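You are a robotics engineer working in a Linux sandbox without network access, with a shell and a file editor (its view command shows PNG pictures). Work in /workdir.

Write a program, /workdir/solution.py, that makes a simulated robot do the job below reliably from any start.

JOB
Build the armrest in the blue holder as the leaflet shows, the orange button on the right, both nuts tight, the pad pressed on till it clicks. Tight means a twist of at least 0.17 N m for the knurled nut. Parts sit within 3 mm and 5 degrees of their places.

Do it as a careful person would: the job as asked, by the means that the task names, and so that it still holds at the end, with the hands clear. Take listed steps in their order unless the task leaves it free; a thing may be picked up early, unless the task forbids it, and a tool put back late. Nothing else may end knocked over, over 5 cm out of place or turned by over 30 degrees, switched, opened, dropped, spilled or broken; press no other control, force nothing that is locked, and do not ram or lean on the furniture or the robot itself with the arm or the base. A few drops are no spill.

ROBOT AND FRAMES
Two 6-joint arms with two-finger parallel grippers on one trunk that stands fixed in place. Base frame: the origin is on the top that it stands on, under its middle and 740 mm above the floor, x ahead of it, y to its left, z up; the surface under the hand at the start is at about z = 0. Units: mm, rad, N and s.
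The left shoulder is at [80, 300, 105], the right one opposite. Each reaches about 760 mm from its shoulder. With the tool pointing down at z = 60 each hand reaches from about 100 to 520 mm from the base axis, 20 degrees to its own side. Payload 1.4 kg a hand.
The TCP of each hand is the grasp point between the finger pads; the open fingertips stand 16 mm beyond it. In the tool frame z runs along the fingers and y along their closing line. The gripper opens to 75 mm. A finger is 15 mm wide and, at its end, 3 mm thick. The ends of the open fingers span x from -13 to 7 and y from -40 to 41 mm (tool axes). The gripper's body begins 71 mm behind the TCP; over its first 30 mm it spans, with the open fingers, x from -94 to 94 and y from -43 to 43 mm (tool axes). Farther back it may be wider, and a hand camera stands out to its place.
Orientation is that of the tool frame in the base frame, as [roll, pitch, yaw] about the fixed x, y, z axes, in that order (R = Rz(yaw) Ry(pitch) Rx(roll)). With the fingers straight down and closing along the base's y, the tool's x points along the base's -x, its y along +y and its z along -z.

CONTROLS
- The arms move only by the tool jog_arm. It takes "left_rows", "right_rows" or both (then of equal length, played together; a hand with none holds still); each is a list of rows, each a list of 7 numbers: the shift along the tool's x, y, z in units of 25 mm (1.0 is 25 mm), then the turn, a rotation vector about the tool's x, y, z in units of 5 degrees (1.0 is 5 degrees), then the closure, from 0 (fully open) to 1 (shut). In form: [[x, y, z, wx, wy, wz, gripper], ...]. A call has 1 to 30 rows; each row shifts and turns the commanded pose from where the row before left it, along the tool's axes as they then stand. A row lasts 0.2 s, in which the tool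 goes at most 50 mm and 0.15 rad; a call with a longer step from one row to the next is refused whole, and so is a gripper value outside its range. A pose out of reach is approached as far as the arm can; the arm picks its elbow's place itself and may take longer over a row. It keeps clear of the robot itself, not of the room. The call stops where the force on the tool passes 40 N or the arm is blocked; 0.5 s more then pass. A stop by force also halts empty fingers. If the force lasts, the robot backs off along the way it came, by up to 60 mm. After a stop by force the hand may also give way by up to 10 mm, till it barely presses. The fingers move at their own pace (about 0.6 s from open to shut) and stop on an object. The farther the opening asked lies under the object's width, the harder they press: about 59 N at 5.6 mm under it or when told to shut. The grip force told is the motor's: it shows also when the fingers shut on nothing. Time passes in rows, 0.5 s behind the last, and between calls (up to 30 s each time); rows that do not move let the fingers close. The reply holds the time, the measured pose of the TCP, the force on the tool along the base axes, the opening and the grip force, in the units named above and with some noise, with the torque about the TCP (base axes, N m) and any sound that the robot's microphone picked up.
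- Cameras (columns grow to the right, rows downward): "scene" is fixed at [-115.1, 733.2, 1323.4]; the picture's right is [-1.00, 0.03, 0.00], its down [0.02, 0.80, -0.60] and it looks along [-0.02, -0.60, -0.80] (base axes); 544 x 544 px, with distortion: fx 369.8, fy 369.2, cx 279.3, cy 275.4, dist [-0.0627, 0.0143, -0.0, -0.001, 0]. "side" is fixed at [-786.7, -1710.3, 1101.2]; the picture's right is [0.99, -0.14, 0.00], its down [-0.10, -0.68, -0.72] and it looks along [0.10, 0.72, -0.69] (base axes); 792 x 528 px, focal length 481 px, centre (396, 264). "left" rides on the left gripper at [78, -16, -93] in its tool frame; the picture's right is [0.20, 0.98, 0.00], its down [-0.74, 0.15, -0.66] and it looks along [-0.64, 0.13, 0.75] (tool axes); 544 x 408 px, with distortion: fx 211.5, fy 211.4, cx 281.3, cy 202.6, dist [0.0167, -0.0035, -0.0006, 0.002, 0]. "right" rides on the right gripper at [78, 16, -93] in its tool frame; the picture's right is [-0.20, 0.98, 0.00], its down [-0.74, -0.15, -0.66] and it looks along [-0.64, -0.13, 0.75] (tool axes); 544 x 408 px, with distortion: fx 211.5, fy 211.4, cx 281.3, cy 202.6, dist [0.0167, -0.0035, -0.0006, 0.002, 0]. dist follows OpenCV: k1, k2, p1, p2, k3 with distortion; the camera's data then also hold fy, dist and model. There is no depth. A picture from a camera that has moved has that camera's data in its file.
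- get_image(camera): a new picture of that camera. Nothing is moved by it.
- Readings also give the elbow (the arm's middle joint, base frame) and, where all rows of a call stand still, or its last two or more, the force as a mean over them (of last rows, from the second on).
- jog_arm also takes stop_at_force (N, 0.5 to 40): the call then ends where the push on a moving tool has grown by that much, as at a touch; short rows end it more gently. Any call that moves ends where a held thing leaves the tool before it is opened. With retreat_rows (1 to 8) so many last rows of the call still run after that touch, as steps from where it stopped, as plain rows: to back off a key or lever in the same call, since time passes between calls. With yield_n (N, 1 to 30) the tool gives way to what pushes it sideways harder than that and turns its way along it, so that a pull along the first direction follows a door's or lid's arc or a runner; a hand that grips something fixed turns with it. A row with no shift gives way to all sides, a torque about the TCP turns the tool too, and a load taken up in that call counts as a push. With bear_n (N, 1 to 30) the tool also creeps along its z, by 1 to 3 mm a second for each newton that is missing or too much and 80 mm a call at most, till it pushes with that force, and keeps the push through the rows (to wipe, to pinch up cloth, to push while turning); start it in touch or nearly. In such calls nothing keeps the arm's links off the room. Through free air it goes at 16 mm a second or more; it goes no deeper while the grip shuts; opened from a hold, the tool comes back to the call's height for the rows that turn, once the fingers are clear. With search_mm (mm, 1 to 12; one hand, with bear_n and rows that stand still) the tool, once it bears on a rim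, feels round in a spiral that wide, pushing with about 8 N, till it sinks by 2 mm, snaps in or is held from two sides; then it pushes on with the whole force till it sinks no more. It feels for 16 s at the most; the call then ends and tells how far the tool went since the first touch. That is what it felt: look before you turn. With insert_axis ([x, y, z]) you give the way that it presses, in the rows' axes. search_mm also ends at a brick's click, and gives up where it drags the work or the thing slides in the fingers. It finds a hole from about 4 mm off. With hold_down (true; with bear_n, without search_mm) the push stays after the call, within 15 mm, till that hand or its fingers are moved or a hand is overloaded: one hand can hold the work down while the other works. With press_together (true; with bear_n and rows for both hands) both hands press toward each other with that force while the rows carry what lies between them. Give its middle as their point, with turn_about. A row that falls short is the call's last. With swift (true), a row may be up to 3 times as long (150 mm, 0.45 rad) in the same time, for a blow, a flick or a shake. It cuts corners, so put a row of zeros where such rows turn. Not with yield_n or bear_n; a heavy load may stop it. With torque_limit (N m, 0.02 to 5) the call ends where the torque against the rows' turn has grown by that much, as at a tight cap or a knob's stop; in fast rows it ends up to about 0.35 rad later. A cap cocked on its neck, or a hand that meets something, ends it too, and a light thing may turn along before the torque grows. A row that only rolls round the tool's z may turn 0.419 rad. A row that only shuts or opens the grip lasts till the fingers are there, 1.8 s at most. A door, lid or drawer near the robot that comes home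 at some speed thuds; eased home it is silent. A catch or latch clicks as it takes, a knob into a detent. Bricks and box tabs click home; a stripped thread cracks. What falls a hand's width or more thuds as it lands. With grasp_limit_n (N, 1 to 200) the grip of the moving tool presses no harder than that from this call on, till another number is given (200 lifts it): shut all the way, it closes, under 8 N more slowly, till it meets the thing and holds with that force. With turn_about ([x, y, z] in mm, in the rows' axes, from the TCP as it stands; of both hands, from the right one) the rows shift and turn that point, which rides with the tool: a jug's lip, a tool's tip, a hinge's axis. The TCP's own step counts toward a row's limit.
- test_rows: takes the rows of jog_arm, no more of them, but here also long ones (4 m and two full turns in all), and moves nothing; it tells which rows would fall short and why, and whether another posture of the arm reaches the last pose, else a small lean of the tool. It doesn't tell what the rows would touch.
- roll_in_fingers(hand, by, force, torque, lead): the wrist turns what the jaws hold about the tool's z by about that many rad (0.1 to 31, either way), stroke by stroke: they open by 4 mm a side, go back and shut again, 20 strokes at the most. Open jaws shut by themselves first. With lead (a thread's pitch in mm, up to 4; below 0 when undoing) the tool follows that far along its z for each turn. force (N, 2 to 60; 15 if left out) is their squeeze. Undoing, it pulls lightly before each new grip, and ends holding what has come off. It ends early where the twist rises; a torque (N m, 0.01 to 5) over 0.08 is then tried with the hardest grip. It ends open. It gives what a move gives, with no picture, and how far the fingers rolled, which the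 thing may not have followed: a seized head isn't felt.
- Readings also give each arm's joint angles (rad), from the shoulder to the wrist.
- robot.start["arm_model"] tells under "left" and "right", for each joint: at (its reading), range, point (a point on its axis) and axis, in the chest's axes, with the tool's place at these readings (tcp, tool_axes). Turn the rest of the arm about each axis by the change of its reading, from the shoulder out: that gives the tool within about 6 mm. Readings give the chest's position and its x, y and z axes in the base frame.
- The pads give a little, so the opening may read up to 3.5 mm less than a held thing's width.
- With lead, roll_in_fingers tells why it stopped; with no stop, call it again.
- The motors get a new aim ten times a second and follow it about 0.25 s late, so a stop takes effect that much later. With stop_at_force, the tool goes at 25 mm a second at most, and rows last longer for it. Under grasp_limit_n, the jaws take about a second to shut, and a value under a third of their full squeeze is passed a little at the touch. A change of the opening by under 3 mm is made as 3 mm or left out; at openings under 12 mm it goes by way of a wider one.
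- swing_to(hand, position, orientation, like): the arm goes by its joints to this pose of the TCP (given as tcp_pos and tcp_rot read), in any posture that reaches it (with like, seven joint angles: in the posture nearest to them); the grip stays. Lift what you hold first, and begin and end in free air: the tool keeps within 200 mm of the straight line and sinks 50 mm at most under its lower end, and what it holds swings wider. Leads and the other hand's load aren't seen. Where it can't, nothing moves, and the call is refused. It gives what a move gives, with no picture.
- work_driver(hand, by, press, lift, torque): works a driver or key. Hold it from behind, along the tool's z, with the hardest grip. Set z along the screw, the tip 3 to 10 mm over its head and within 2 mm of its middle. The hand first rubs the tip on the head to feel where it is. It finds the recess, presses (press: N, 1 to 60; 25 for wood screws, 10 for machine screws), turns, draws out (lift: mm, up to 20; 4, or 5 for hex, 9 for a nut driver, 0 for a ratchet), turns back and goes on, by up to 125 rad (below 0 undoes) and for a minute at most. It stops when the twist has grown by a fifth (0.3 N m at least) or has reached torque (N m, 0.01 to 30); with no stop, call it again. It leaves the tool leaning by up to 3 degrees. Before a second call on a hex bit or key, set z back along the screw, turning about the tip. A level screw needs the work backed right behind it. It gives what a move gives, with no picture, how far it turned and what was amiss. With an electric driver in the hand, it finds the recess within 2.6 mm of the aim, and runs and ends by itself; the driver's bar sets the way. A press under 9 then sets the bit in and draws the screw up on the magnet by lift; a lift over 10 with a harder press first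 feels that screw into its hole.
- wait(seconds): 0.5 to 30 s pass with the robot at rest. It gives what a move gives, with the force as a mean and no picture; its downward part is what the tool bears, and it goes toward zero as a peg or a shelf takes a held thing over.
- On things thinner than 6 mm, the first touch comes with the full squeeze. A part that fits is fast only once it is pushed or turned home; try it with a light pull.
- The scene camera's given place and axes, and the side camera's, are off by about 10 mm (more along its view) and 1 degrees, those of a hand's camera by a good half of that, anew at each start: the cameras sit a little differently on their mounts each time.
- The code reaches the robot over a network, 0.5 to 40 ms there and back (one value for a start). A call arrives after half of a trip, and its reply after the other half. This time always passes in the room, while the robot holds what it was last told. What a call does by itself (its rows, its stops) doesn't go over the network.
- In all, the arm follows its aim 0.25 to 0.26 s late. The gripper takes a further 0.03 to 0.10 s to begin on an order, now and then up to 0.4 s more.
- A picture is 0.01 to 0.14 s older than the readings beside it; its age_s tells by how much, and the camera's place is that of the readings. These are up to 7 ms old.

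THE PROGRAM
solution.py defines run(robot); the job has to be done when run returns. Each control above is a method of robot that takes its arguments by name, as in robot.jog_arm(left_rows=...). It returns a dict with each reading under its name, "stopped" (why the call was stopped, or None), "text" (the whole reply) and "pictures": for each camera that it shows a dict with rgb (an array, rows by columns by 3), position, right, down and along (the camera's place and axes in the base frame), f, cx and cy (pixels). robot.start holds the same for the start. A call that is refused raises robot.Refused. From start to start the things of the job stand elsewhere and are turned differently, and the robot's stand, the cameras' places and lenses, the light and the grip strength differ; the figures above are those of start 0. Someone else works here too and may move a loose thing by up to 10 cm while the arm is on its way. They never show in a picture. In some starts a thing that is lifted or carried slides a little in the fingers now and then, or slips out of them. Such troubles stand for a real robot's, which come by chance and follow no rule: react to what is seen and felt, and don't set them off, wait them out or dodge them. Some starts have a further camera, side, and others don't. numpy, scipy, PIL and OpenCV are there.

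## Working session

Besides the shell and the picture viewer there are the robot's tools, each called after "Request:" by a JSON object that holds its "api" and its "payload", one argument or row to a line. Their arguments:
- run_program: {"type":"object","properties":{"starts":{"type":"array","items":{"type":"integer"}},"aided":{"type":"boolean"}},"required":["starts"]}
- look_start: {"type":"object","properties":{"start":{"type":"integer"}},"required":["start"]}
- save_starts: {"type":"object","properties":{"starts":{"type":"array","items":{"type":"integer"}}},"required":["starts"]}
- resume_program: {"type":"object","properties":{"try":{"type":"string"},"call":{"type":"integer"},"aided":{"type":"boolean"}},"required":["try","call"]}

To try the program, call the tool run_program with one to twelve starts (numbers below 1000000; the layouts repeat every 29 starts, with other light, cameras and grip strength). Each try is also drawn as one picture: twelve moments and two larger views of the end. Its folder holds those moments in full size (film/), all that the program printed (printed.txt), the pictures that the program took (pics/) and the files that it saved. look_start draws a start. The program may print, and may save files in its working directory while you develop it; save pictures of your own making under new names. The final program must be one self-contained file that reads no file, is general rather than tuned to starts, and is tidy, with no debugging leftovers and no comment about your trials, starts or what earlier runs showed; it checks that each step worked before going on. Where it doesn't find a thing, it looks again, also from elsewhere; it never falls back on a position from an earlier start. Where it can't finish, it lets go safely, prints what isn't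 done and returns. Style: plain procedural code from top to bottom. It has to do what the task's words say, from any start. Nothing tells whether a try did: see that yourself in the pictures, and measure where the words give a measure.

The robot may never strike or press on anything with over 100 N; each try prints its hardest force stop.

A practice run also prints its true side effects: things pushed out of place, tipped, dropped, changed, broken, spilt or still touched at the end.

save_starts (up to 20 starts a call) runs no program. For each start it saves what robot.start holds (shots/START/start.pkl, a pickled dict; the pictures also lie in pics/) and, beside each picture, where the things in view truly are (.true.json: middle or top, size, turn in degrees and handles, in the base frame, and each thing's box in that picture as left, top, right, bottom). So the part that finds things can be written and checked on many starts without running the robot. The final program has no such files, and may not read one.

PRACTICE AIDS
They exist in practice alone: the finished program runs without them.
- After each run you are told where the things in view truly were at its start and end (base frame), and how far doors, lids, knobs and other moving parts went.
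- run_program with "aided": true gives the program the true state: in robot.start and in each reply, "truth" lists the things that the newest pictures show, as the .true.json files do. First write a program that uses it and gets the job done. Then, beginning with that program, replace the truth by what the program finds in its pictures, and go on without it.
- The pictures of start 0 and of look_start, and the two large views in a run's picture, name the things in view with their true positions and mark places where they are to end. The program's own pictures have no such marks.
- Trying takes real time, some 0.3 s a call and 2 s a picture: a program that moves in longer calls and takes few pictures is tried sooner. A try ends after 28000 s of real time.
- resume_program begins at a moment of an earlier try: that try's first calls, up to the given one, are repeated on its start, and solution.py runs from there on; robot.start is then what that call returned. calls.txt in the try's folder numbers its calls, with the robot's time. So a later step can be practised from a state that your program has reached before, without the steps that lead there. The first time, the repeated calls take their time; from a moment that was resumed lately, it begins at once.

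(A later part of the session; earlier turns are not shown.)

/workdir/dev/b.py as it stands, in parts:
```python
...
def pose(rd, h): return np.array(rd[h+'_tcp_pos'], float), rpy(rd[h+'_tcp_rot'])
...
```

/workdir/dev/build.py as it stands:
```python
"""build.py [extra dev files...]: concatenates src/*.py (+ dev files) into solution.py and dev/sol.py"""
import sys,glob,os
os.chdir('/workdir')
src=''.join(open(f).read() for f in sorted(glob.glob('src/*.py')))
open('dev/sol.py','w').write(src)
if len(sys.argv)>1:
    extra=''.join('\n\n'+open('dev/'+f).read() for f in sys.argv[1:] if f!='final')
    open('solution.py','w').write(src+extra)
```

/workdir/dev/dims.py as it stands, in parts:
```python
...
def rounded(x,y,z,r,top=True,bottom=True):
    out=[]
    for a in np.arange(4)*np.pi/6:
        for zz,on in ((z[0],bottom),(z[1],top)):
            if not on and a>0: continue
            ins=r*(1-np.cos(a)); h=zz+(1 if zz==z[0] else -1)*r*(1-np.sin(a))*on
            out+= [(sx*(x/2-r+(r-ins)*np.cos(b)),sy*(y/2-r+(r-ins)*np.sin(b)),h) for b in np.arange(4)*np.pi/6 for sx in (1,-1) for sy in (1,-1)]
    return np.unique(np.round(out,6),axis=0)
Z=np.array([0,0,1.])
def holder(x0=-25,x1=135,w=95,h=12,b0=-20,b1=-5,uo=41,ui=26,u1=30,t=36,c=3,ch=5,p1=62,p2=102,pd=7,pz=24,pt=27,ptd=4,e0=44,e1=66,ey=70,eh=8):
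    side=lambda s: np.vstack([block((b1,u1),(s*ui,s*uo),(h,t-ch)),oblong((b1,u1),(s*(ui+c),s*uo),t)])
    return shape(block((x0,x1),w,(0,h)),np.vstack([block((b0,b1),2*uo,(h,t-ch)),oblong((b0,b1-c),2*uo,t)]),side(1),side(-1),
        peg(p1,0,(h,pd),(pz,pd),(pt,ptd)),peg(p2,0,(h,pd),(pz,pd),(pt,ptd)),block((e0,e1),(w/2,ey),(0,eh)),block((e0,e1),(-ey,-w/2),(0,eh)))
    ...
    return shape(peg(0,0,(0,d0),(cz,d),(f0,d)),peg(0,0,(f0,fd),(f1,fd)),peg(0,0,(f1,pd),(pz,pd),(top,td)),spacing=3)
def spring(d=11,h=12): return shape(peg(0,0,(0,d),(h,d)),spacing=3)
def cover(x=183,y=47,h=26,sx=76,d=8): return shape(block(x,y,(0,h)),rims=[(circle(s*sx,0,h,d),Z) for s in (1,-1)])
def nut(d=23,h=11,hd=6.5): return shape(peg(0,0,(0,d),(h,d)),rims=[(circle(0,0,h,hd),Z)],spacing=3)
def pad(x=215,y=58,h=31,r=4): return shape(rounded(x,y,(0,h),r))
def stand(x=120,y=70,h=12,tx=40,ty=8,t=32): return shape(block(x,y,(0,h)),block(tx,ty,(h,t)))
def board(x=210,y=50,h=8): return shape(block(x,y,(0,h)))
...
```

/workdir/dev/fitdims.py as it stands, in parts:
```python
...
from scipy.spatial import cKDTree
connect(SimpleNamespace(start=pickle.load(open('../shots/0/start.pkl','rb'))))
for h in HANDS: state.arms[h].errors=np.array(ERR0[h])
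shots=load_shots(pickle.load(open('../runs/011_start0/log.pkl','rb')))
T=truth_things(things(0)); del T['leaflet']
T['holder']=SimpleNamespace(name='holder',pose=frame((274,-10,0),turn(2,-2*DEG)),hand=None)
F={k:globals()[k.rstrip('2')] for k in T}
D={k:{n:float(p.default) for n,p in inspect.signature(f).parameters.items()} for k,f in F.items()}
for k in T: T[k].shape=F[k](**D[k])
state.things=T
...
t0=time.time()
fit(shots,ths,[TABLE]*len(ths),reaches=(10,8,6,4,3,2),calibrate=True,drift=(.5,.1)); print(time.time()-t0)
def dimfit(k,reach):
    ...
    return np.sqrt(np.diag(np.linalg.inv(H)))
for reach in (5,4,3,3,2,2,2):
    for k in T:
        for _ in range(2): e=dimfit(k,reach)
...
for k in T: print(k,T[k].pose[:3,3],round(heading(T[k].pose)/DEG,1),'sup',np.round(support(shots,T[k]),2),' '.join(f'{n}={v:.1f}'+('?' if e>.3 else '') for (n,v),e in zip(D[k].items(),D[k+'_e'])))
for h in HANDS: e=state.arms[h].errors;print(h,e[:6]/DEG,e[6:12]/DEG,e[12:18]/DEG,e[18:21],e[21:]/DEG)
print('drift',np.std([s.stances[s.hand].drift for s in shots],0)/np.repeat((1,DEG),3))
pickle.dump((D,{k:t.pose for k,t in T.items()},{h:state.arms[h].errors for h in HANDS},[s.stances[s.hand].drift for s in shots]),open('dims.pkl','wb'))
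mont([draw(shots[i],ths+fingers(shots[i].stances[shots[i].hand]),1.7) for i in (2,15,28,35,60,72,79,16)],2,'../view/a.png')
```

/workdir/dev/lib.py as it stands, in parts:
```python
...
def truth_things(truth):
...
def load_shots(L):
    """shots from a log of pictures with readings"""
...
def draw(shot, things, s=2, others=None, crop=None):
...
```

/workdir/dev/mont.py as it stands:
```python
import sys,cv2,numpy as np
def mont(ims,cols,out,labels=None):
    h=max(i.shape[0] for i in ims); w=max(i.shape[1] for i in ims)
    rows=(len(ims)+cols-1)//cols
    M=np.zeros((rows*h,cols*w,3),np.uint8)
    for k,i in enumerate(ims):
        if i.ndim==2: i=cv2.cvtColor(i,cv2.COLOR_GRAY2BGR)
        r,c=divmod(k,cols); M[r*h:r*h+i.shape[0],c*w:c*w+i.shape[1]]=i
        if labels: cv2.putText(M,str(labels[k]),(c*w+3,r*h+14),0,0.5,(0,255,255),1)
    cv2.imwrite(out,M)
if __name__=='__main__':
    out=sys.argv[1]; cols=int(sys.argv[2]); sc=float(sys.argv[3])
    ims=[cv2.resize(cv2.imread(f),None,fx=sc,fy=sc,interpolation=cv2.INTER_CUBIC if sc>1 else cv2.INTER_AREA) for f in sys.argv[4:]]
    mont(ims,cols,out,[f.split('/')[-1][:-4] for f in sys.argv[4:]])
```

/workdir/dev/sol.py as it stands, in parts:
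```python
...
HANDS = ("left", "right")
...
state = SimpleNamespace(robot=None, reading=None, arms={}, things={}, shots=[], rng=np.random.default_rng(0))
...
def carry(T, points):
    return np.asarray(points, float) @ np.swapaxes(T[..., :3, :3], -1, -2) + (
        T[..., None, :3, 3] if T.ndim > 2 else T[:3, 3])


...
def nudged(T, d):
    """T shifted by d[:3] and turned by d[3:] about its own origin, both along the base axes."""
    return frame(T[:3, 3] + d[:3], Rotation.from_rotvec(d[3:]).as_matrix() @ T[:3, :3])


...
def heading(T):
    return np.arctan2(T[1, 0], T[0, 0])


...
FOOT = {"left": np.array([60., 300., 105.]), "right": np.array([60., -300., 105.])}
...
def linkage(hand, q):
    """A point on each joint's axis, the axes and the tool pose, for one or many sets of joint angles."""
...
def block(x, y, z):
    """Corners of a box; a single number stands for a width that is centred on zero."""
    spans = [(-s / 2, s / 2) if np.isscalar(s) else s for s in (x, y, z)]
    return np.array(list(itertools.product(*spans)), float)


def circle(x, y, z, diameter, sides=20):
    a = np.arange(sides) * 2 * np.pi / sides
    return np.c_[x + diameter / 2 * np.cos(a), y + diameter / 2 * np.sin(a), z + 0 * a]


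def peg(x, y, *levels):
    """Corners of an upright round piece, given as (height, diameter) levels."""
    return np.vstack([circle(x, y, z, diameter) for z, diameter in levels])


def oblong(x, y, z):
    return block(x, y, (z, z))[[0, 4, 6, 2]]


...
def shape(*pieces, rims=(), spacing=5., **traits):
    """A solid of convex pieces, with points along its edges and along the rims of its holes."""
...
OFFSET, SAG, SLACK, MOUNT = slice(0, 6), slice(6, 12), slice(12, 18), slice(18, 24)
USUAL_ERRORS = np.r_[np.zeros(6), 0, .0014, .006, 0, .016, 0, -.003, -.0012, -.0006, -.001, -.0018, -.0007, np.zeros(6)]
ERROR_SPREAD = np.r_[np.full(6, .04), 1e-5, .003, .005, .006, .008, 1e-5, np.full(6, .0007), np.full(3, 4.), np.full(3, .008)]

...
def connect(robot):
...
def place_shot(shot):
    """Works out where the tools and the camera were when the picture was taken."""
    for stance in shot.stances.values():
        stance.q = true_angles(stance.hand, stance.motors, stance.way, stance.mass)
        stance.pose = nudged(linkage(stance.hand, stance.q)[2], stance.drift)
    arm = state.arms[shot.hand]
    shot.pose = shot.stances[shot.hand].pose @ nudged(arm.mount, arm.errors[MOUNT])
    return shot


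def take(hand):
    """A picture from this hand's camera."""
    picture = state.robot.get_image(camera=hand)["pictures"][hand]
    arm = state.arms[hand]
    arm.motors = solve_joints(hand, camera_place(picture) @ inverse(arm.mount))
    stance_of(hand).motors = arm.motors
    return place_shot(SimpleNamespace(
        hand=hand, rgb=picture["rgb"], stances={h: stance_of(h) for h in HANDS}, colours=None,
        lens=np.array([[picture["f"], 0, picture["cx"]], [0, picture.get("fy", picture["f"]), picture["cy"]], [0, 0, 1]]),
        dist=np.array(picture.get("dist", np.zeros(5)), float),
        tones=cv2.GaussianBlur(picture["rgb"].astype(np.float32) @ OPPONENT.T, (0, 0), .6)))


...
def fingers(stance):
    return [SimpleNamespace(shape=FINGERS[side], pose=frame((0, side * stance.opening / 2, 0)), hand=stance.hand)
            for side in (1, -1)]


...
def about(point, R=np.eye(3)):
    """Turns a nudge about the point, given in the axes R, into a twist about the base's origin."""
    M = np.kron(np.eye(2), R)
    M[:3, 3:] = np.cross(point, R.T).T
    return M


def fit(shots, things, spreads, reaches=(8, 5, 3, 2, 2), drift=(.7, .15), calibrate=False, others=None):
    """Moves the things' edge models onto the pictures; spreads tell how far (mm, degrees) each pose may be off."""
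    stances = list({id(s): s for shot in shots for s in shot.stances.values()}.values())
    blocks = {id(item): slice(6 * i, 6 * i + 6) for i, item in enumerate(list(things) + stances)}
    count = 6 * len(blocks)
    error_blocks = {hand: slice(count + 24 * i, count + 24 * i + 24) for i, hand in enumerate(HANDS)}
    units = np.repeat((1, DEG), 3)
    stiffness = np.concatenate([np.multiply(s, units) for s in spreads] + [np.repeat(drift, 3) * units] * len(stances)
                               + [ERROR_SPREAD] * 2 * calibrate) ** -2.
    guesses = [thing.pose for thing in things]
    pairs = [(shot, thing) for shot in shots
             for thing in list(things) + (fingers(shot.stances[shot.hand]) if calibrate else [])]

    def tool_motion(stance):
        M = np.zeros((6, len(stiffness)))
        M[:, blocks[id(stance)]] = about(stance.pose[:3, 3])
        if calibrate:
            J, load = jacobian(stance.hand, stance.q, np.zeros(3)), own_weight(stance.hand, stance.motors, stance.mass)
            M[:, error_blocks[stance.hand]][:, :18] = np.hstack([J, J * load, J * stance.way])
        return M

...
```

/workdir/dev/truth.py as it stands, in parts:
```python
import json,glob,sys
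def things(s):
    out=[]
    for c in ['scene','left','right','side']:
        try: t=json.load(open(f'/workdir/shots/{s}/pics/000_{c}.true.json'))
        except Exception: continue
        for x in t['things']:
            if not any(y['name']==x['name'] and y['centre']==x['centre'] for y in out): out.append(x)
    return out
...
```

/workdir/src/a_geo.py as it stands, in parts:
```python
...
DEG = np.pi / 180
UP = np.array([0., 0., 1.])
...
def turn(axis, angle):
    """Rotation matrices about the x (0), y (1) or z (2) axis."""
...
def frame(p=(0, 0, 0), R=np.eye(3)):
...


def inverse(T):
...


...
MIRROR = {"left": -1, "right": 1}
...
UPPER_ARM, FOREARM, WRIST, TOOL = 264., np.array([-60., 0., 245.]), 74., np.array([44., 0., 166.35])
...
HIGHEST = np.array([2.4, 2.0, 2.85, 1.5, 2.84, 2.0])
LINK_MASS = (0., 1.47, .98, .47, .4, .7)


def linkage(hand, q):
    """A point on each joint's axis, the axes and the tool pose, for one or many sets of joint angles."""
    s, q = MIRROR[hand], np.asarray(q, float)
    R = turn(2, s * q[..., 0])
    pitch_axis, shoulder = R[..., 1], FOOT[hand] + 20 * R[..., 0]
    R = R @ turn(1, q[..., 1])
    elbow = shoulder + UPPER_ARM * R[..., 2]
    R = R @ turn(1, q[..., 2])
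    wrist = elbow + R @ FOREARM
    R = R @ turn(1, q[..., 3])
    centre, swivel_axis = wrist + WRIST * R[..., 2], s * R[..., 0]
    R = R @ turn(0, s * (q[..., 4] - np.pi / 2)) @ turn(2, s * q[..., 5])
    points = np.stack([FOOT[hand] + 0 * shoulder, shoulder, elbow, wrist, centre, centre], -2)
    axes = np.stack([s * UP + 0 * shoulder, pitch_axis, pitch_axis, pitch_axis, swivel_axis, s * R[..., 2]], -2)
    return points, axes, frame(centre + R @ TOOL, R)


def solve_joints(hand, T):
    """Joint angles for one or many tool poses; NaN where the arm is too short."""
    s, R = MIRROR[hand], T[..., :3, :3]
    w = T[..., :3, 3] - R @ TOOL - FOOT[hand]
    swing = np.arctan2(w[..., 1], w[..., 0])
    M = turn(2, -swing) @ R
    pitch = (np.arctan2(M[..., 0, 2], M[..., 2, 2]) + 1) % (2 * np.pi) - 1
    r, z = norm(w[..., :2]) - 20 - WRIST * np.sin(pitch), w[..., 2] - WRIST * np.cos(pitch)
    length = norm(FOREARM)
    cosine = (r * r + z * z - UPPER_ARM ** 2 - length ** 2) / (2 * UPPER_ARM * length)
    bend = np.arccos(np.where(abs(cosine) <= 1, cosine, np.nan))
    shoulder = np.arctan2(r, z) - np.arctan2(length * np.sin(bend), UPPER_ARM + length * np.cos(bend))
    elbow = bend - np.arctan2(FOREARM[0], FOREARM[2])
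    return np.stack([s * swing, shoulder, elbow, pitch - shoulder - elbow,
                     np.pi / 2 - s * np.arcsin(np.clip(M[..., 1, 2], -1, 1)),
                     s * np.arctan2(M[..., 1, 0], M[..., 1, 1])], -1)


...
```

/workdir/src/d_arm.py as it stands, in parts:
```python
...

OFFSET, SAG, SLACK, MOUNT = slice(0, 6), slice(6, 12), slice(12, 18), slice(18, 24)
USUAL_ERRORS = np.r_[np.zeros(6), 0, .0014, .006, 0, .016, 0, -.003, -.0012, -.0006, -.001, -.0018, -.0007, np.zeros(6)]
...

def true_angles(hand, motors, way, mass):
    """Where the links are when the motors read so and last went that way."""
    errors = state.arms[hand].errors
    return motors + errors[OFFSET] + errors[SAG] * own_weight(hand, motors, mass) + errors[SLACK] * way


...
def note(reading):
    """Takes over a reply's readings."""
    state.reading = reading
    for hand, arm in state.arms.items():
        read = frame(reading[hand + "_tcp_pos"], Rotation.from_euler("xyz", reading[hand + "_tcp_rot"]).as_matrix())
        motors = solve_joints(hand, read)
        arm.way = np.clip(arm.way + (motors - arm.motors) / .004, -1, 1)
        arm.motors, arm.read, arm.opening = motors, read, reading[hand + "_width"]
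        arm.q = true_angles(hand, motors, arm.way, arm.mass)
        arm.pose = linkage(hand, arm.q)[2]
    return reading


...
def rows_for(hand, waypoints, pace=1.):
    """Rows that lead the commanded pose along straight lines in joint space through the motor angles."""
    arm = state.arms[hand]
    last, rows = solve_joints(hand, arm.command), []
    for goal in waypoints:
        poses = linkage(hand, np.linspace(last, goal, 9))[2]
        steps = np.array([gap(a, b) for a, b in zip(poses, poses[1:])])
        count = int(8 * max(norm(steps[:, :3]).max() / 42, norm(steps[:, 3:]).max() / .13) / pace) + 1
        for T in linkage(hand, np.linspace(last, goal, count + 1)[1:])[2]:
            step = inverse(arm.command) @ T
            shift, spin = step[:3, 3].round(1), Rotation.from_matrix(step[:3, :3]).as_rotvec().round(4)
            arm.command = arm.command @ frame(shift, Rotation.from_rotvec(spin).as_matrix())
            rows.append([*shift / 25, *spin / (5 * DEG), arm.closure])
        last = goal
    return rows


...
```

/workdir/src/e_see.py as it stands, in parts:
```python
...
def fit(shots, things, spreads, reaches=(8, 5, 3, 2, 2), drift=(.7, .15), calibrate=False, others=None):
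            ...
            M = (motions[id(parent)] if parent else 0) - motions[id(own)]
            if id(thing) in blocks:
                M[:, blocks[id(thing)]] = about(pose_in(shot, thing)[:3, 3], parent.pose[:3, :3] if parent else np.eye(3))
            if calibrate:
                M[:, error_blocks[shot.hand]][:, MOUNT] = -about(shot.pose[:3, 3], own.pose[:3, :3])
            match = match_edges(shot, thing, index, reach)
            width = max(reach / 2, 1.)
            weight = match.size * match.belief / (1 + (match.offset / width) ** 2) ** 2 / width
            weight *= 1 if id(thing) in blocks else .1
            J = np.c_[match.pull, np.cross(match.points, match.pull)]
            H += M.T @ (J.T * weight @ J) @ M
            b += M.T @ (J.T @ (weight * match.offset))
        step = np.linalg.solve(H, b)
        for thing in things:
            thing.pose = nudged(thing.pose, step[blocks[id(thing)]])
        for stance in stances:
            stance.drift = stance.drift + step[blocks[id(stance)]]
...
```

View /workdir/view/a.png

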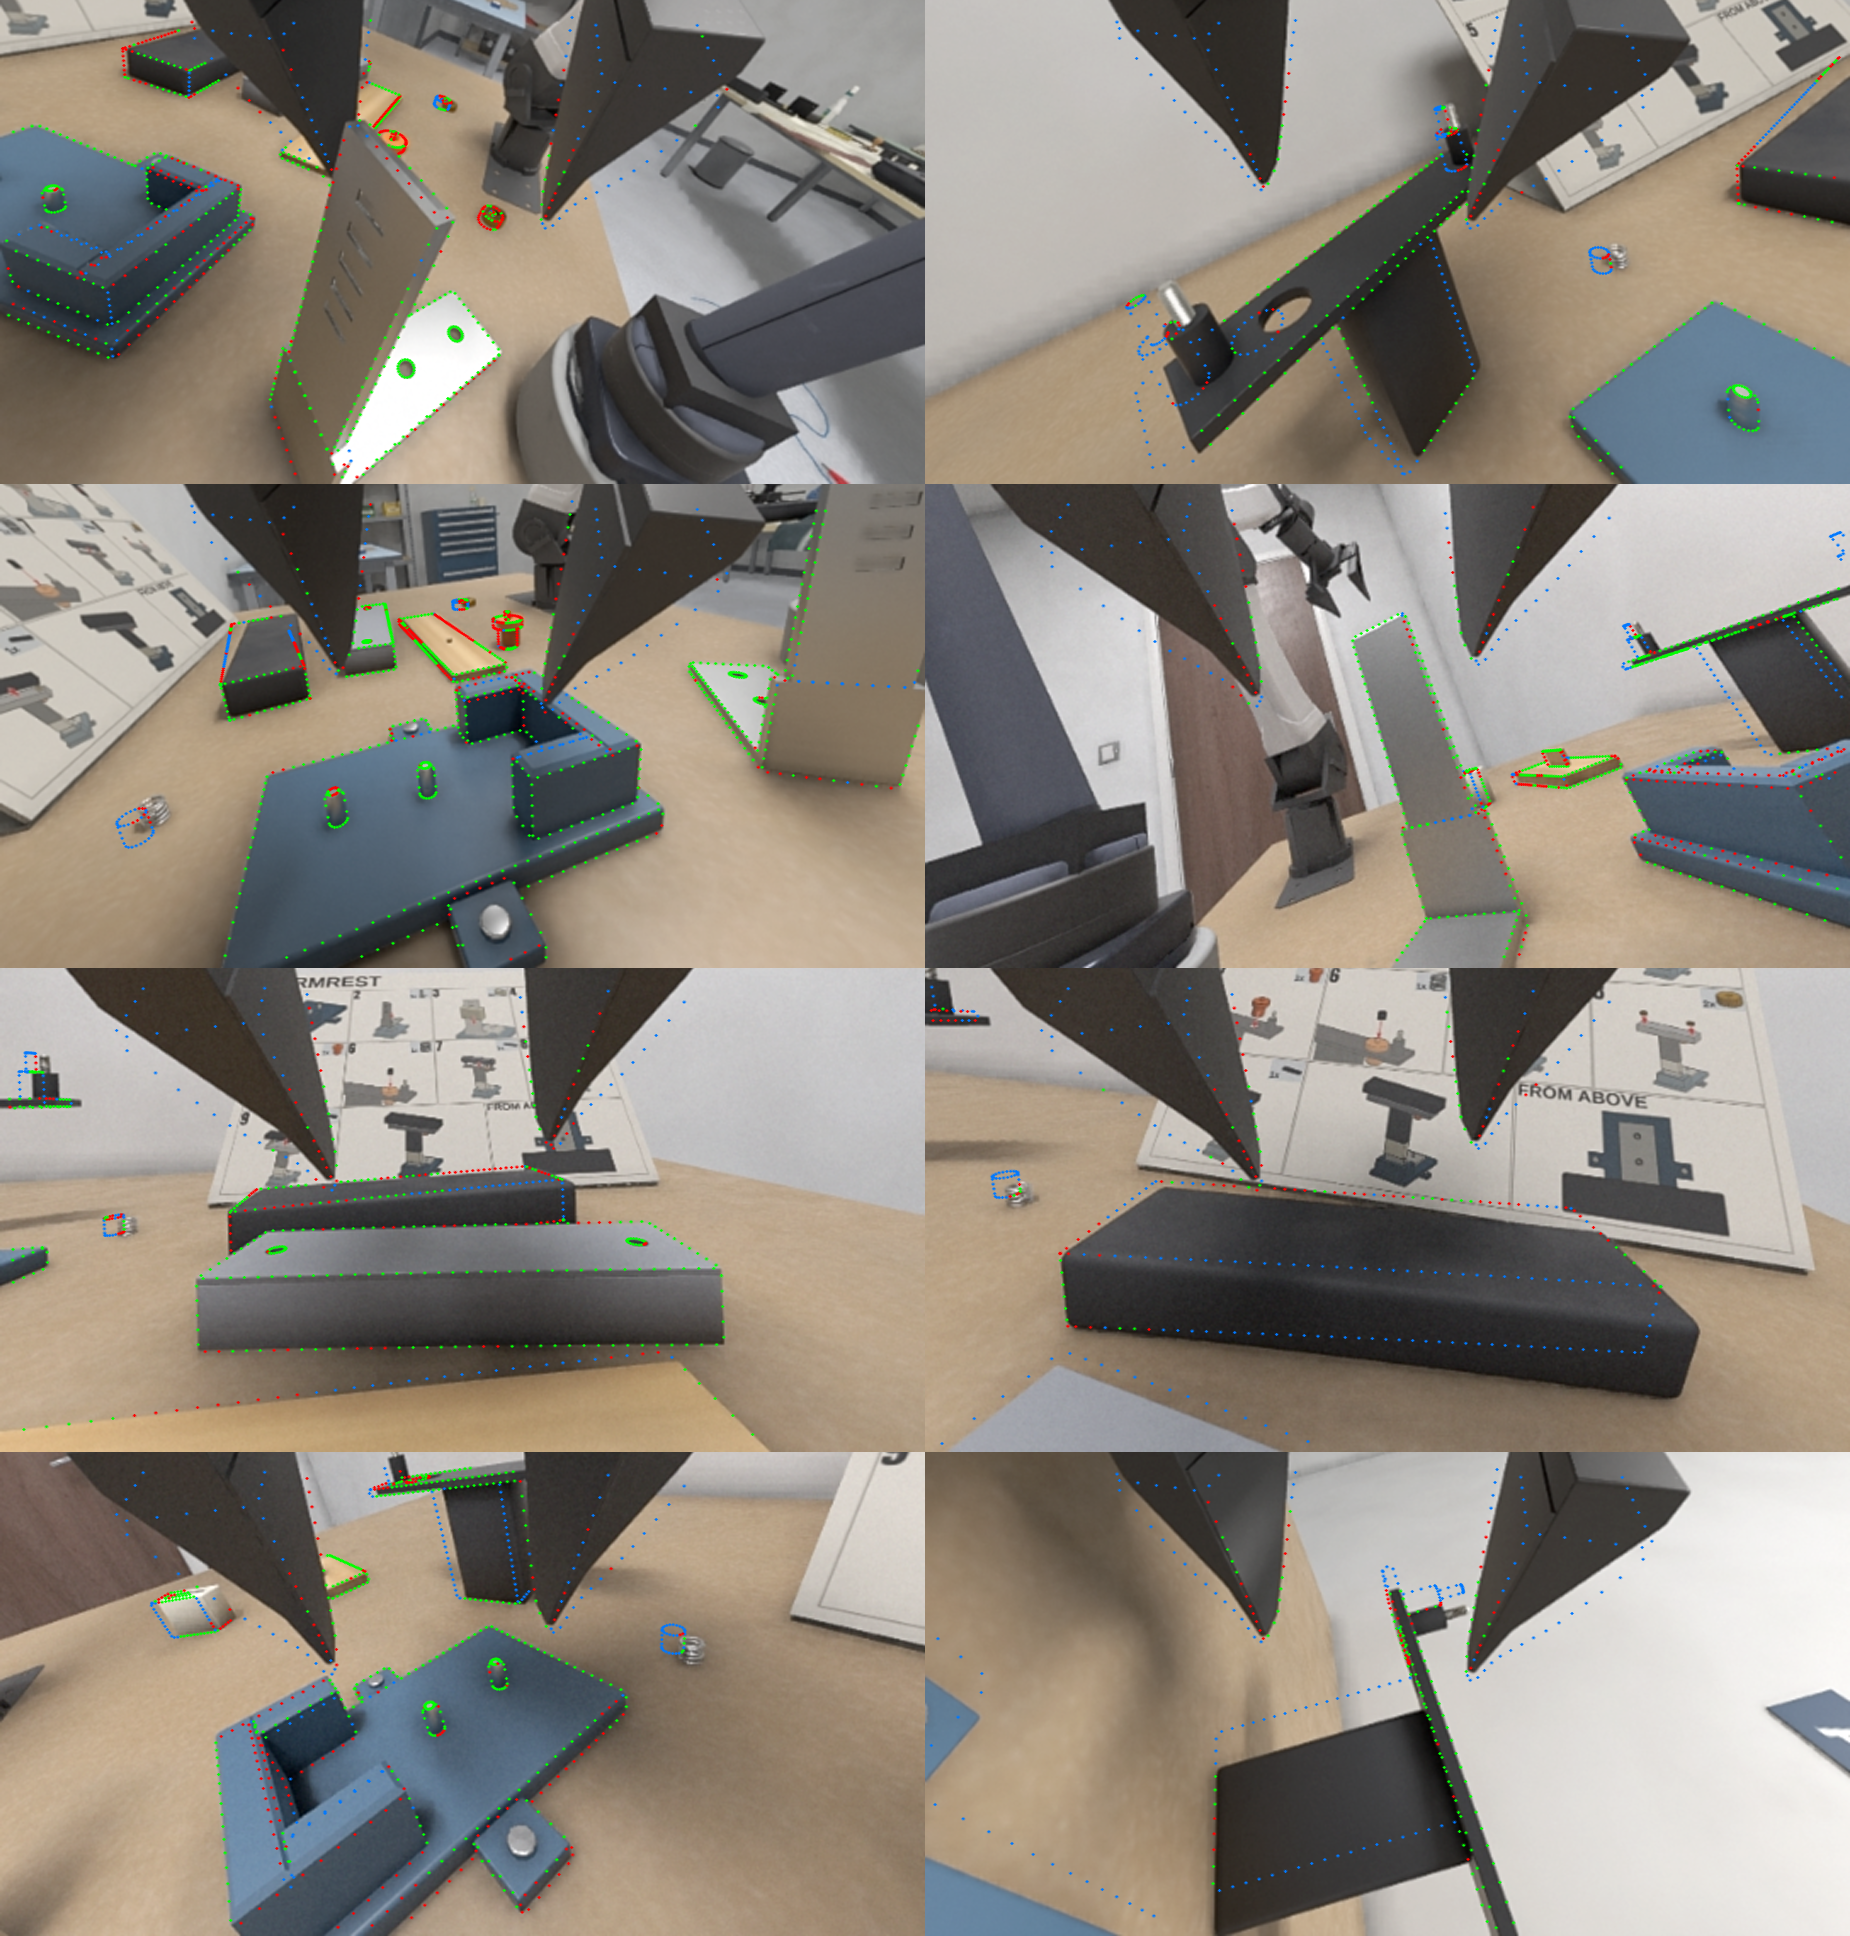

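```bash
cd /workdir/dev; python - <<'E'
s=open('fitdims.py').read()
s=s.replace("T['holder']=SimpleNamespace(name='holder',pose=frame((274,-10,0)","for t in T.values(): t.pose=frame(R=turn(2,-1.6*DEG))@t.pose\nT['holder']=SimpleNamespace(name='holder',pose=frame((276,-6,0)")
s=s.replace("for k in T: T[k].shape=F[k](**D[k])","""D['bracket'].update(x1=120,h=6,t=6,bt=6,sh=48,p1=60,p2=100,cw=38,ct=3.5,cz=161);D['holder'].update(t=39,ch=3,c=2,p1=61,p2=101,b1=-4,b0=-19);D['cover'].update(sx=75,d=7)
for k in T: T[k].shape=F[k](**D[k])
sol.fingers_=sol.fingers
""")
s=s.replace("reaches=(10,8,6,4,3,2)","reaches=(8,6,4,3,2)")
open('fitdims.py','w').write(s)
s=open('../src/e_see.py').read()
s=s.replace("weight *= 1 if id(thing) in blocks else .1","weight *= 1 if id(thing) in blocks else 0")
open('../src/e_see.py','w').write(s)
E
python build.py; time python fitdims.py
```

```text
6.529789447784424
bracket [156.64  50.24   0.88] -129.1 sup [    0.72 13328.9 ] x1=120.5 w=49.7 h=7.1 t=6.5 sh=49.3 bw=39.9 bt=6.1 top=164.7 cz=160.5? cw=38.8? ct=2.5 p1=60.3 p2=100.4 d=9.6
sleeve [254.54 304.73   0.29] -45.1 sup [   0.72 5541.99] x=53.2 y=23.0 h=40.2 sx=40.8? sy=6.6
column [462.41  79.3    0.02] 109.4 sup [    0.85 22049.11] tx=53.9 ty=26.5 z0=94.2 z1=99.9 hx=175.4 hy=39.6 sx=75.0 pd=13.7 pz=120.1 sd=5.4 sz=132.7 bx=46.9 bd=21.2
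button [ 190.71 -184.83    0.73] 129.0 sup [   0.84 5142.14] d0=11.3? cz=3.2 d=19.9 f0=22.8 f1=30.7 fd=28.0 pd=6.0 pz=36.1? top=38.0 td=3.8
spring [461.54 -62.96  -0.03] -76.2 sup [   0.64 1821.19] d=9.4 h=10.5
cover [ 321.27 -282.1     0.33] -98.7 sup [    0.86 10415.58] x=183.0 y=46.8 h=25.9 sx=75.0 d=7.5
nut [  73.63 -158.8     0.65] -82.8 sup [   0.71 1722.97] d=21.5 h=13.2 hd=6.4
nut2 [ 154.82 -378.44    0.66] 99.7 sup [  0.73 907.38] d=23.0? h=11.0? hd=6.5?
pad [ 423.44 -267.28   -0.18] -87.1 sup [   0.92 9437.98] x=214.2 y=57.5 h=30.2 r=3.6
stand [376.24 291.76  -0.09] -92.0 sup [   0.79 6020.06] x=119.9 y=69.1 h=11.5 tx=38.6 ty=4.7 t=30.8
board [ 248.19 -234.77    1.37] -91.9 sup [    0.74 10024.36] x=209.9 y=49.5 h=7.2
holder [276.33  -5.32   0.4 ] -2.0 sup [    0.76 29259.16] x0=-26.5? x1=133.9? w=94.9 h=11.7 b0=-19.8? b1=-4.1? uo=41.0 ui=26.0 u1=29.8? t=40.5 c=-0.4 ch=0.8? p1=59.9? p2=99.9? pd=7.8 pz=23.4 pt=26.2 ptd=4.4 e0=43.2? e1=66.4? ey=69.8 eh=7.9
left [ 2.1   0.03 -1.09 -1.95  0.64 -1.23] [0.   0.05 0.11 0.14 0.2  0.  ] [-0.13 -0.04 -0.02 -0.09 -0.03 -0.09] [-4.62 -0.88 -8.39] [ 0.08 -0.1   0.09]
right [-2.53 -0.07  0.54  2.04 -1.98 -0.42] [ 0.    0.04 -0.01  0.51  0.8  -0.  ] [-0.15 -0.06 -0.02 -0.04 -0.11 -0.11] [-3.75 -2.18  2.41] [-0.11 -0.42  0.04]
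drift [0.51 0.6  0.59 0.12 0.08 0.09]
real	0m47.933s
user	1m0.077s
sys	0m0.256s
```

```bash
cd /workdir/dev; python - <<'E'
s=open('sol.py').read()
s=s.replace("stance.pose = nudged(linkage(stance.hand, stance.q)[2], stance.drift)","stance.pose = nudged(nudged(frame(FOOT[stance.hand]),state.arms[stance.hand].errors[24:30])@frame(-FOOT[stance.hand])@linkage(stance.hand, stance.q+state.arms[stance.hand].errors[30:36]*(stance.motors-[0,0,1.5,1.2,1.57,0]))[2], stance.drift)")
s=s.replace("slice(count + 24 * i, count + 24 * i + 24)","slice(count + 36 * i, count + 36 * i + 36)")
s=s.replace("-.0007, np.zeros(6)]","-.0007, np.zeros(18)]").replace("np.full(3, .008)]","np.full(3, .008),10,10,10,.02,.02,1e-6,np.full(6,1e-6)]")
s=s.replace("= np.hstack([J, J * load, J * stance.way])","= np.hstack([J, J * load, J * stance.way]); M[:, error_blocks[stance.hand]][:, 24:30]=about(FOOT[stance.hand]); M[:, error_blocks[stance.hand]][:, 30:]=J*(stance.motors-[0,0,1.5,1.2,1.57,0])")
open('sol2.py','w').write(s)
E
cat > t2.py <<'E'
from sol2 import *
exec(open('lib.py').read()); exec(open('dims.py').read())
from truth import things
connect(SimpleNamespace(start=pickle.load(open('../shots/0/start.pkl','rb'))))
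D,P,E,_=pickle.load(open('dims.pkl','rb'))
for h in HANDS: state.arms[h].errors=np.r_[E[h],np.zeros(12)]
shots=load_shots(pickle.load(open('../runs/011_start0/log.pkl','rb')))
T={k:SimpleNamespace(name=k,pose=P[k],hand=None,shape=globals()[k.rstrip('2')](**D[k])) for k in P}
state.things=T;ths=list(T.values());TR=truth_things(things(0))
def rep():
    for h in HANDS: e=state.arms[h].errors;print(h,e[:6]/DEG,e[6:12]/DEG,e[12:18]/DEG,e[18:21],e[21:24]/DEG,'\n   base',e[24:27],e[27:30]/DEG,'gain',e[30:]*100)
    print('drift',np.std([s.stances[s.hand].drift for s in shots],0)/np.repeat((1,DEG),3))
    ks=[k for k in T if k!='holder'];A=np.array([carry(T[k].pose,T[k].shape.middle)[:2] for k in ks]);B=np.array([carry(TR[k].pose,TR[k].shape.middle)[:2] for k in ks])
    a=A@[1,1j];b=B@[1,1j];c=np.linalg.lstsq(np.c_[a,a*0+1],b)[0];print('scale',abs(c[0]),'rot',np.angle(c[0])/DEG,'shift',c[1],'res',abs(c[0]*a+c[1]-b))
    return c
def flat():
    for t in ths: t.pose=frame([*t.pose[:2,3],0],turn(2,heading(t.pose)))
TABLE=(10,10,.05,.02,.02,5)
rep()
for i in range(3): flat();fit(shots,ths,[TABLE]*len(ths),reaches=(3,2,2,2),calibrate=True,drift=(.5,.1))
rep();print([t.pose[2,3].round(1) for t in ths])
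ERROR_SPREAD[30:]=.03
for i in range(3): flat();fit(shots,ths,[TABLE]*len(ths),reaches=(3,2,2,2),calibrate=True,drift=(.5,.1))
rep()
E
python t2.py
```

```text
left [ 2.1   0.03 -1.09 -1.95  0.64 -1.23] [0.   0.05 0.11 0.14 0.2  0.  ] [-0.13 -0.04 -0.02 -0.09 -0.03 -0.09] [-4.62 -0.88 -8.39] [ 0.08 -0.1   0.09] 
   base [0. 0. 0.] [0. 0. 0.] gain [0. 0. 0. 0. 0. 0.]
right [-2.53 -0.07  0.54  2.04 -1.98 -0.42] [ 0.    0.04 -0.01  0.51  0.8  -0.  ] [-0.15 -0.06 -0.02 -0.04 -0.11 -0.11] [-3.75 -2.18  2.41] [-0.11 -0.42  0.04] 
   base [0. 0. 0.] [0. 0. 0.] gain [0. 0. 0. 0. 0. 0.]
drift [0. 0. 0. 0. 0. 0.]
scale 0.9977567113763074 rot 1.9194499206823086 shift (0.41534687336006426-3.623448443953716j) res [1.07 0.26 0.3  0.49 0.23 0.86 0.5  2.88 1.07 0.17 0.61]
left [ 1.67  0.39 -0.05 -2.55  0.54 -0.88] [0.   0.06 0.   0.5  1.05 0.  ] [-0.13 -0.04 -0.03 -0.06 -0.06 -0.06] [-4.37 -0.46 -6.56] [ 0.07 -0.15  0.22] 
   base [-3.42 -0.78  2.03] [-0.06 -0.78 -0.  ] gain [-0.  0. -0. -0. -0. -0.]
right [-2.04  0.04  0.25  2.27 -2.17 -0.28] [0.   0.05 0.   0.48 0.93 0.  ] [-0.15 -0.05 -0.   -0.05 -0.1  -0.1 ] [-3.95 -2.48  2.3 ] [-0.2  -0.41 -0.03] 
   base [ 1.92 -1.98 -2.8 ] [-0.12 -0.59 -0.  ] gain [ 0.  0.  0.  0.  0. -0.]
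drift [0.44 0.48 0.38 0.1  0.07 0.07]
scale 0.9991101911266435 rot 1.406192322026991 shift (0.2959423500107935-1.633418897928859j) res [0.52 0.08 0.2  0.47 0.3  0.45 0.29 0.58 0.58 0.14 0.15]
[np.float64(-0.1), np.float64(0.0), np.float64(0.2), np.float64(-0.1), np.float64(0.0), np.float64(-0.1), np.float64(-0.1), np.float64(0.0), np.float64(-0.0), np.float64(-0.1), np.float64(0.4), np.float64(-0.1)]
left [ 1.51  0.48 -0.24 -2.57  0.54 -0.86] [0.   0.04 0.04 0.38 1.16 0.  ] [-0.12 -0.04 -0.03 -0.06 -0.06 -0.04] [-4.36 -0.35 -6.61] [ 0.08 -0.14  0.26] 
   base [-4.43 -0.73  1.92] [-0.05 -0.78 -0.  ] gain [-0.08  0.11 -0.06 -0.21  0.12 -0.07]
right [-1.86  0.39  0.07  2.17 -2.17 -0.4 ] [ 0.   -0.01  0.04  0.63  0.96  0.  ] [-0.15 -0.06 -0.01 -0.05 -0.1  -0.07] [-4.   -2.29  2.39] [-0.21 -0.41  0.08] 
   base [ 3.04 -2.01 -2.3 ] [-0.13 -0.62 -0.  ] gain [ 0.02  1.04  0.18  0.29 -0.01 -0.06]
drift [0.46 0.51 0.39 0.1  0.07 0.07]
scale 0.9990649745525308 rot 1.2121638372567083 shift (0.159460875342205-1.3694093169714223j) res [0.56 0.09 0.17 0.49 0.28 0.44 0.32 0.57 0.57 0.13 0.16]
```

```bash
cd /workdir; python - <<'E'
s=open('src/a_geo.py').read()
s=s.replace('''def linkage(hand, q):
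    """A point on each joint's axis, the axes and the tool pose, for one or many sets of joint angles."""
    s, q = MIRROR[hand], np.asarray(q, float)
    R = turn(2, s * q[..., 0])
    pitch_axis, shoulder = R[..., 1], FOOT[hand] + 20 * R[..., 0]
''','''def foot_of(hand, as_read):
    """Where the arm is mounted, as the robot's readings take it or as the cameras have found it."""
    return frame(FOOT[hand]) if as_read else nudged(frame(FOOT[hand]), state.arms[hand].errors[SEAT])


def linkage(hand, q, as_read=False):
    """A point on each joint's axis, the axes and the tool pose, for one or many sets of joint angles."""
    s, q, foot = MIRROR[hand], np.asarray(q, float), foot_of(hand, as_read)
    R = foot[:3, :3] @ turn(2, s * q[..., 0])
    swing_axis, pitch_axis, shoulder = s * R[..., 2], R[..., 1], foot[:3, 3] + 20 * R[..., 0]
''')
s=s.replace("np.stack([FOOT[hand] + 0 * shoulder,","np.stack([foot[:3, 3] + 0 * shoulder,").replace("np.stack([s * UP + 0 * shoulder,","np.stack([swing_axis,")
s=s.replace('''def solve_joints(hand, T):''','''def solve_joints(hand, T, as_read=False):''')
s=s.replace('''    s, R = MIRROR[hand], T[..., :3, :3]
    w = T[..., :3, 3] - R @ TOOL - FOOT[hand]
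''','''    T = inverse(foot_of(hand, as_read)) @ T
    s, R = MIRROR[hand], T[..., :3, :3]
    w = T[..., :3, 3] - R @ TOOL
''')
s=s.replace("LINK_MASS = (0., 1.47, .98, .47, .4, .7)\n","""LINK_MASS = (0., 1.47, .98, .47, .4, .7)

# What the readings leave out: joint offsets, sag under load, gear slack, and the seats of the camera and the arm.
OFFSET, SAG, SLACK, MOUNT, SEAT = (slice(i, i + 6) for i in range(0, 30, 6))
USUAL_ERRORS = np.r_[np.zeros(6), 0, .0009, .0005, .0085, .017, 0, -.0025, -.0008, -.0004, -.001, -.0014, -.0012, np.zeros(12)]
ERROR_SPREAD = np.r_[np.full(6, .04), 1e-5, .001, .002, .004, .005, 1e-5, np.full(6, .0006),
                     4, 4, 4, .007, .007, .007, 8, 5, 5, .015, .015, 1e-5]
""")
open('src/a_geo.py','w').write(s)
s=open('src/d_arm.py').read()
a=s.index("OFFSET, SAG");b=s.index("def true_angles")
s=s[:a]+s[b:]
s=s.replace("motors = solve_joints(hand, read)","motors = solve_joints(hand, read, as_read=True)").replace("solve_joints(hand, arm.command)","solve_joints(hand, arm.command, as_read=True)")
s=s.replace("linkage(hand, np.linspace(last, goal, 9))","linkage(hand, np.linspace(last, goal, 9), as_read=True)").replace("linkage(hand, np.linspace(last, goal, count + 1)[1:])","linkage(hand, np.linspace(last, goal, count + 1)[1:], as_read=True)")
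open('src/d_arm.py','w').write(s)
s=open('src/e_see.py').read()
s=s.replace("inverse(arm.mount))\n","inverse(arm.mount), as_read=True)\n").replace("count + 24 * i, count + 24 * i + 24","count + 30 * i, count + 30 * i + 30")
s=s.replace("            M[:, error_blocks[stance.hand]][:, :18] = np.hstack([J, J * load, J * stance.way])","            M[:, error_blocks[stance.hand]] = np.hstack([J, J * load, J * stance.way, 0 * J, about(FOOT[stance.hand])])")
open('src/e_see.py','w').write(s)
s=open('dev/lib.py').read()
a=s.index("ERR0");b=s.index("NAMES")
s=s[:a]+"""ERR0 = {'left': np.r_[np.array([1.67, .39, -.05, -2.55, .54, -.88]) * DEG, USUAL_ERRORS[6:18], -4.37, -.46, -6.56, np.array([.07, -.15, .22]) * DEG, -3.42, -.78, 2.03, -.06 * DEG, -.78 * DEG, 0],
        'right': np.r_[np.array([-2.04, .04, .25, 2.27, -2.17, -.28]) * DEG, USUAL_ERRORS[6:18], -3.95, -2.48, 2.3, np.array([-.2, -.41, -.03]) * DEG, 1.92, -1.98, -2.8, -.12 * DEG, -.59 * DEG, 0]}
TRUE0 = inverse(frame((.3, -1.63, 0), turn(2, 1.406 * DEG)))
"""+s[b:]
open('dev/lib.py','w').write(s)
s=open('dev/dims.py').read()
a=s.index("def holder");b=s.index("def spring")
s=s[:a]+'''def holder(x0=-26.5,x1=134,w=95,h=11.7,b0=-20,b1=-4,uo=41,ui=26,u1=30,t=40,c=2,ch=3,p1=60,p2=100,pd=7.8,pz=23.4,pt=26.2,ptd=4.4,e0=43,e1=66.5,ey=70,eh=8):
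    side=lambda s: np.vstack([block((b1,u1),(s*ui,s*uo),(h,t-ch)),oblong((b1+c,u1-c),(s*(ui+c),s*(uo-c)),t)])
    return shape(block((x0,x1),w,(0,h)),np.vstack([block((b0,b1),2*uo,(h,t-ch)),oblong((b0+c,b1-c),2*(uo-c),t)]),side(1),side(-1),
        peg(p1,0,(h,pd),(pz,pd),(pt,ptd)),peg(p2,0,(h,pd),(pz,pd),(pt,ptd)),block((e0,e1),(w/2,ey),(0,eh)),block((e0,e1),(-ey,-w/2),(0,eh)))
def bracket(x1=120,w=50,h=6,t=6,sh=48,bw=40,bt=6,top=165,cz=161,cw=37,ct=3,p1=60,p2=100,d=9.6):
    return shape(block((t/2,x1),w,(0,h)),block(t,w,(0,sh)),np.vstack([block(bt,bw,(sh,cz)),oblong(ct,cw,top)]),rims=[(circle(p,0,h,d),Z) for p in (p1,p2)])
def sleeve(x=54,y=24,h=40,sx=41,sy=7,r=1.5): return shape(rounded(x,y,(0,h),r),rims=[(oblong(sx,sy,h),Z)],spacing=4)
def column(tx=55,ty=27,r=2,z0=94,z1=100,hx=176,hy=40,sx=75,pd=14,pz=120,sd=5.6,sz=133,std=4,st=135,bx=47,bd=21.2):
    return shape(rounded(tx,ty,(0,z0),r,False,False),block(hx,hy,(z0,z1)),*[peg(s*sx,0,(z1,pd),(pz,pd)) for s in (1,-1)],*[peg(s*sx,0,(pz,sd),(sz,sd),(st,std)) for s in (1,-1)],rims=[(circle(bx,0,z1,bd),Z),(circle(bx,0,z0,bd),-Z)])
def button(d0=15,cz=3,d=20,f0=22,f1=30,fd=28,pd=6,pz=34,top=37,td=3.5):
    return shape(peg(0,0,(0,d0),(cz,d),(f0,d)),peg(0,0,(f0,fd),(f1,fd)),peg(0,0,(f1,pd),(pz,pd),(top,td)),spacing=3)
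'''+s[b:].replace("sx=76,d=8","sx=75,d=7.5").replace("tx=40,ty=8","tx=39,ty=5").replace("d=23,h=11","d=22,h=11")
open('dev/dims.py','w').write(s)
s=open('dev/fitdims.py').read()
s=s.replace("frame(R=turn(2,-1.6*DEG))@","TRUE0@").replace("frame((276,-6,0)","frame((276,-3,0)")
a=s.index("D['bracket'].update");b=s.index("for k in T: T[k].shape")
s=s[:a]+s[b:]
s=s.replace("for reach in (5,4,3,3,2,2,2):\n","for reach in (3,2,2,2):\n    for t in ths: t.pose=frame([*t.pose[:2,3],0],turn(2,heading(t.pose)))\n").replace("e[21:]/DEG)","e[21:24]/DEG,e[24:27],e[27:]/DEG)")
s=s.replace("ths+fingers(shots[i].stances[shots[i].hand])","ths")
open('dev/fitdims.py','w').write(s)
E
python dev/build.py; cd dev; python fitdims.py
cat > fitfinger.py <<'E'
import inspect
from sol import *
import sol
exec(open('lib.py').read()); exec(open('dims.py').read())
from mont import mont
connect(SimpleNamespace(start=pickle.load(open('../shots/0/start.pkl','rb'))))
D,P,E,_=pickle.load(open('dims.pkl','rb'))
for h in HANDS: state.arms[h].errors=E[h]
L=pickle.load(open('../runs/007_start0/log.pkl','rb'))
for x in L: x['way']={h:np.zeros(6) for h in HANDS}
shots=load_shots(L)
# outline of the finger in tool coordinates: back-project own-camera silhouettes
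ims=[]
for i in (0,2,4,5,7,9,11,12):
    s=shots[i];st=s.stances[s.hand]
    ims.append(draw(s,fingers(st),3,crop=(carry(st.pose,[0,0,0]),200,150)))
mont(ims,3,'../view/a.png')
E
python fitfinger.py
```

```text
7.178109169006348
bracket [156.23  50.57   0.01] -128.3 sup [    0.84 12437.67] x1=120.0 w=49.7 h=6.0 t=6.3 sh=48.2 bw=40.0 bt=6.0 top=165.4 cz=163.5 cw=36.5 ct=2.5 p1=60.2 p2=100.2 d=9.5
sleeve [251.33 306.61   0.  ] -44.4 sup [   0.83 5512.38] x=54.1 y=24.1 h=40.2 sx=40.7 sy=6.6 r=2.0
column [461.95  83.45   0.06] 110.1 sup [    0.88 22098.02] tx=55.0 ty=25.7 r=0.4 z0=95.1 z1=100.8 hx=175.8 hy=39.8 sx=75.1 pd=13.7 pz=121.0 sd=5.4 sz=133.7? std=3.9? st=135.1 bx=46.8 bd=21.3
button [ 192.93 -183.87   -0.07] 127.7 sup [   0.86 5134.79] d0=12.8? cz=2.8 d=19.9 f0=22.3 f1=30.3 fd=28.0 pd=6.0 pz=35.6? top=37.5 td=3.8
spring [462.36 -58.74   0.  ] -78.9 sup [   0.68 2028.67] d=10.8 h=11.1
cover [ 324.79 -279.92   -0.01] -98.2 sup [    0.85 10379.06] x=183.1 y=46.9 h=26.2 sx=75.0 d=7.6
nut [  75.53 -158.94   -0.01] -84.1 sup [   0.85 1674.51] d=21.4 h=11.4 hd=6.5
nut2 [ 159.58 -375.11    0.01] 103.6 sup [  0.84 913.98] d=22.0? h=11.0? hd=6.5?
pad [ 427.26 -264.19   -0.03] -86.4 sup [   0.92 9502.21] x=215.4 y=58.2 h=31.3 r=4.7
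stand [373.37 294.86  -0.03] -91.2 sup [   0.81 6076.47] x=119.7 y=69.7 h=11.5 tx=38.3 ty=4.9 t=30.8
board [ 251.12 -233.5    -0.03] -91.3 sup [    0.74 10069.64] x=209.9 y=49.6 h=8.0
holder [276.75  -3.56   0.09] -1.3 sup [    0.79 30024.32] x0=-26.5? x1=134.2? w=95.1 h=11.6 b0=-19.9? b1=-3.9? uo=41.0 ui=25.7 u1=29.8? t=42.0 c=1.9 ch=2.1 p1=59.9? p2=100.0? pd=7.8 pz=23.3 pt=26.1 ptd=4.4 e0=43.1? e1=66.5? ey=69.9 eh=7.7
left [ 1.53  0.5  -0.05 -2.63  0.53 -1.05] [0.   0.05 0.01 0.51 1.09 0.  ] [-0.12 -0.04 -0.02 -0.05 -0.06 -0.08] [-4.22 -0.72 -6.53] [ 0.1  -0.18  0.06] [-3.86  0.44  1.48] [-0.09 -1.   -0.  ]
right [-1.94  0.09  0.3   2.22 -2.18 -0.35] [-0.    0.04 -0.01  0.49  0.94  0.  ] [-0.14 -0.05 -0.   -0.05 -0.09 -0.09] [-3.84 -2.37  2.2 ] [-0.21 -0.42  0.04] [ 2.83 -0.9  -3.4 ] [-0.19 -0.87 -0.  ]
drift [0.5  0.52 0.39 0.1  0.06 0.08]
```

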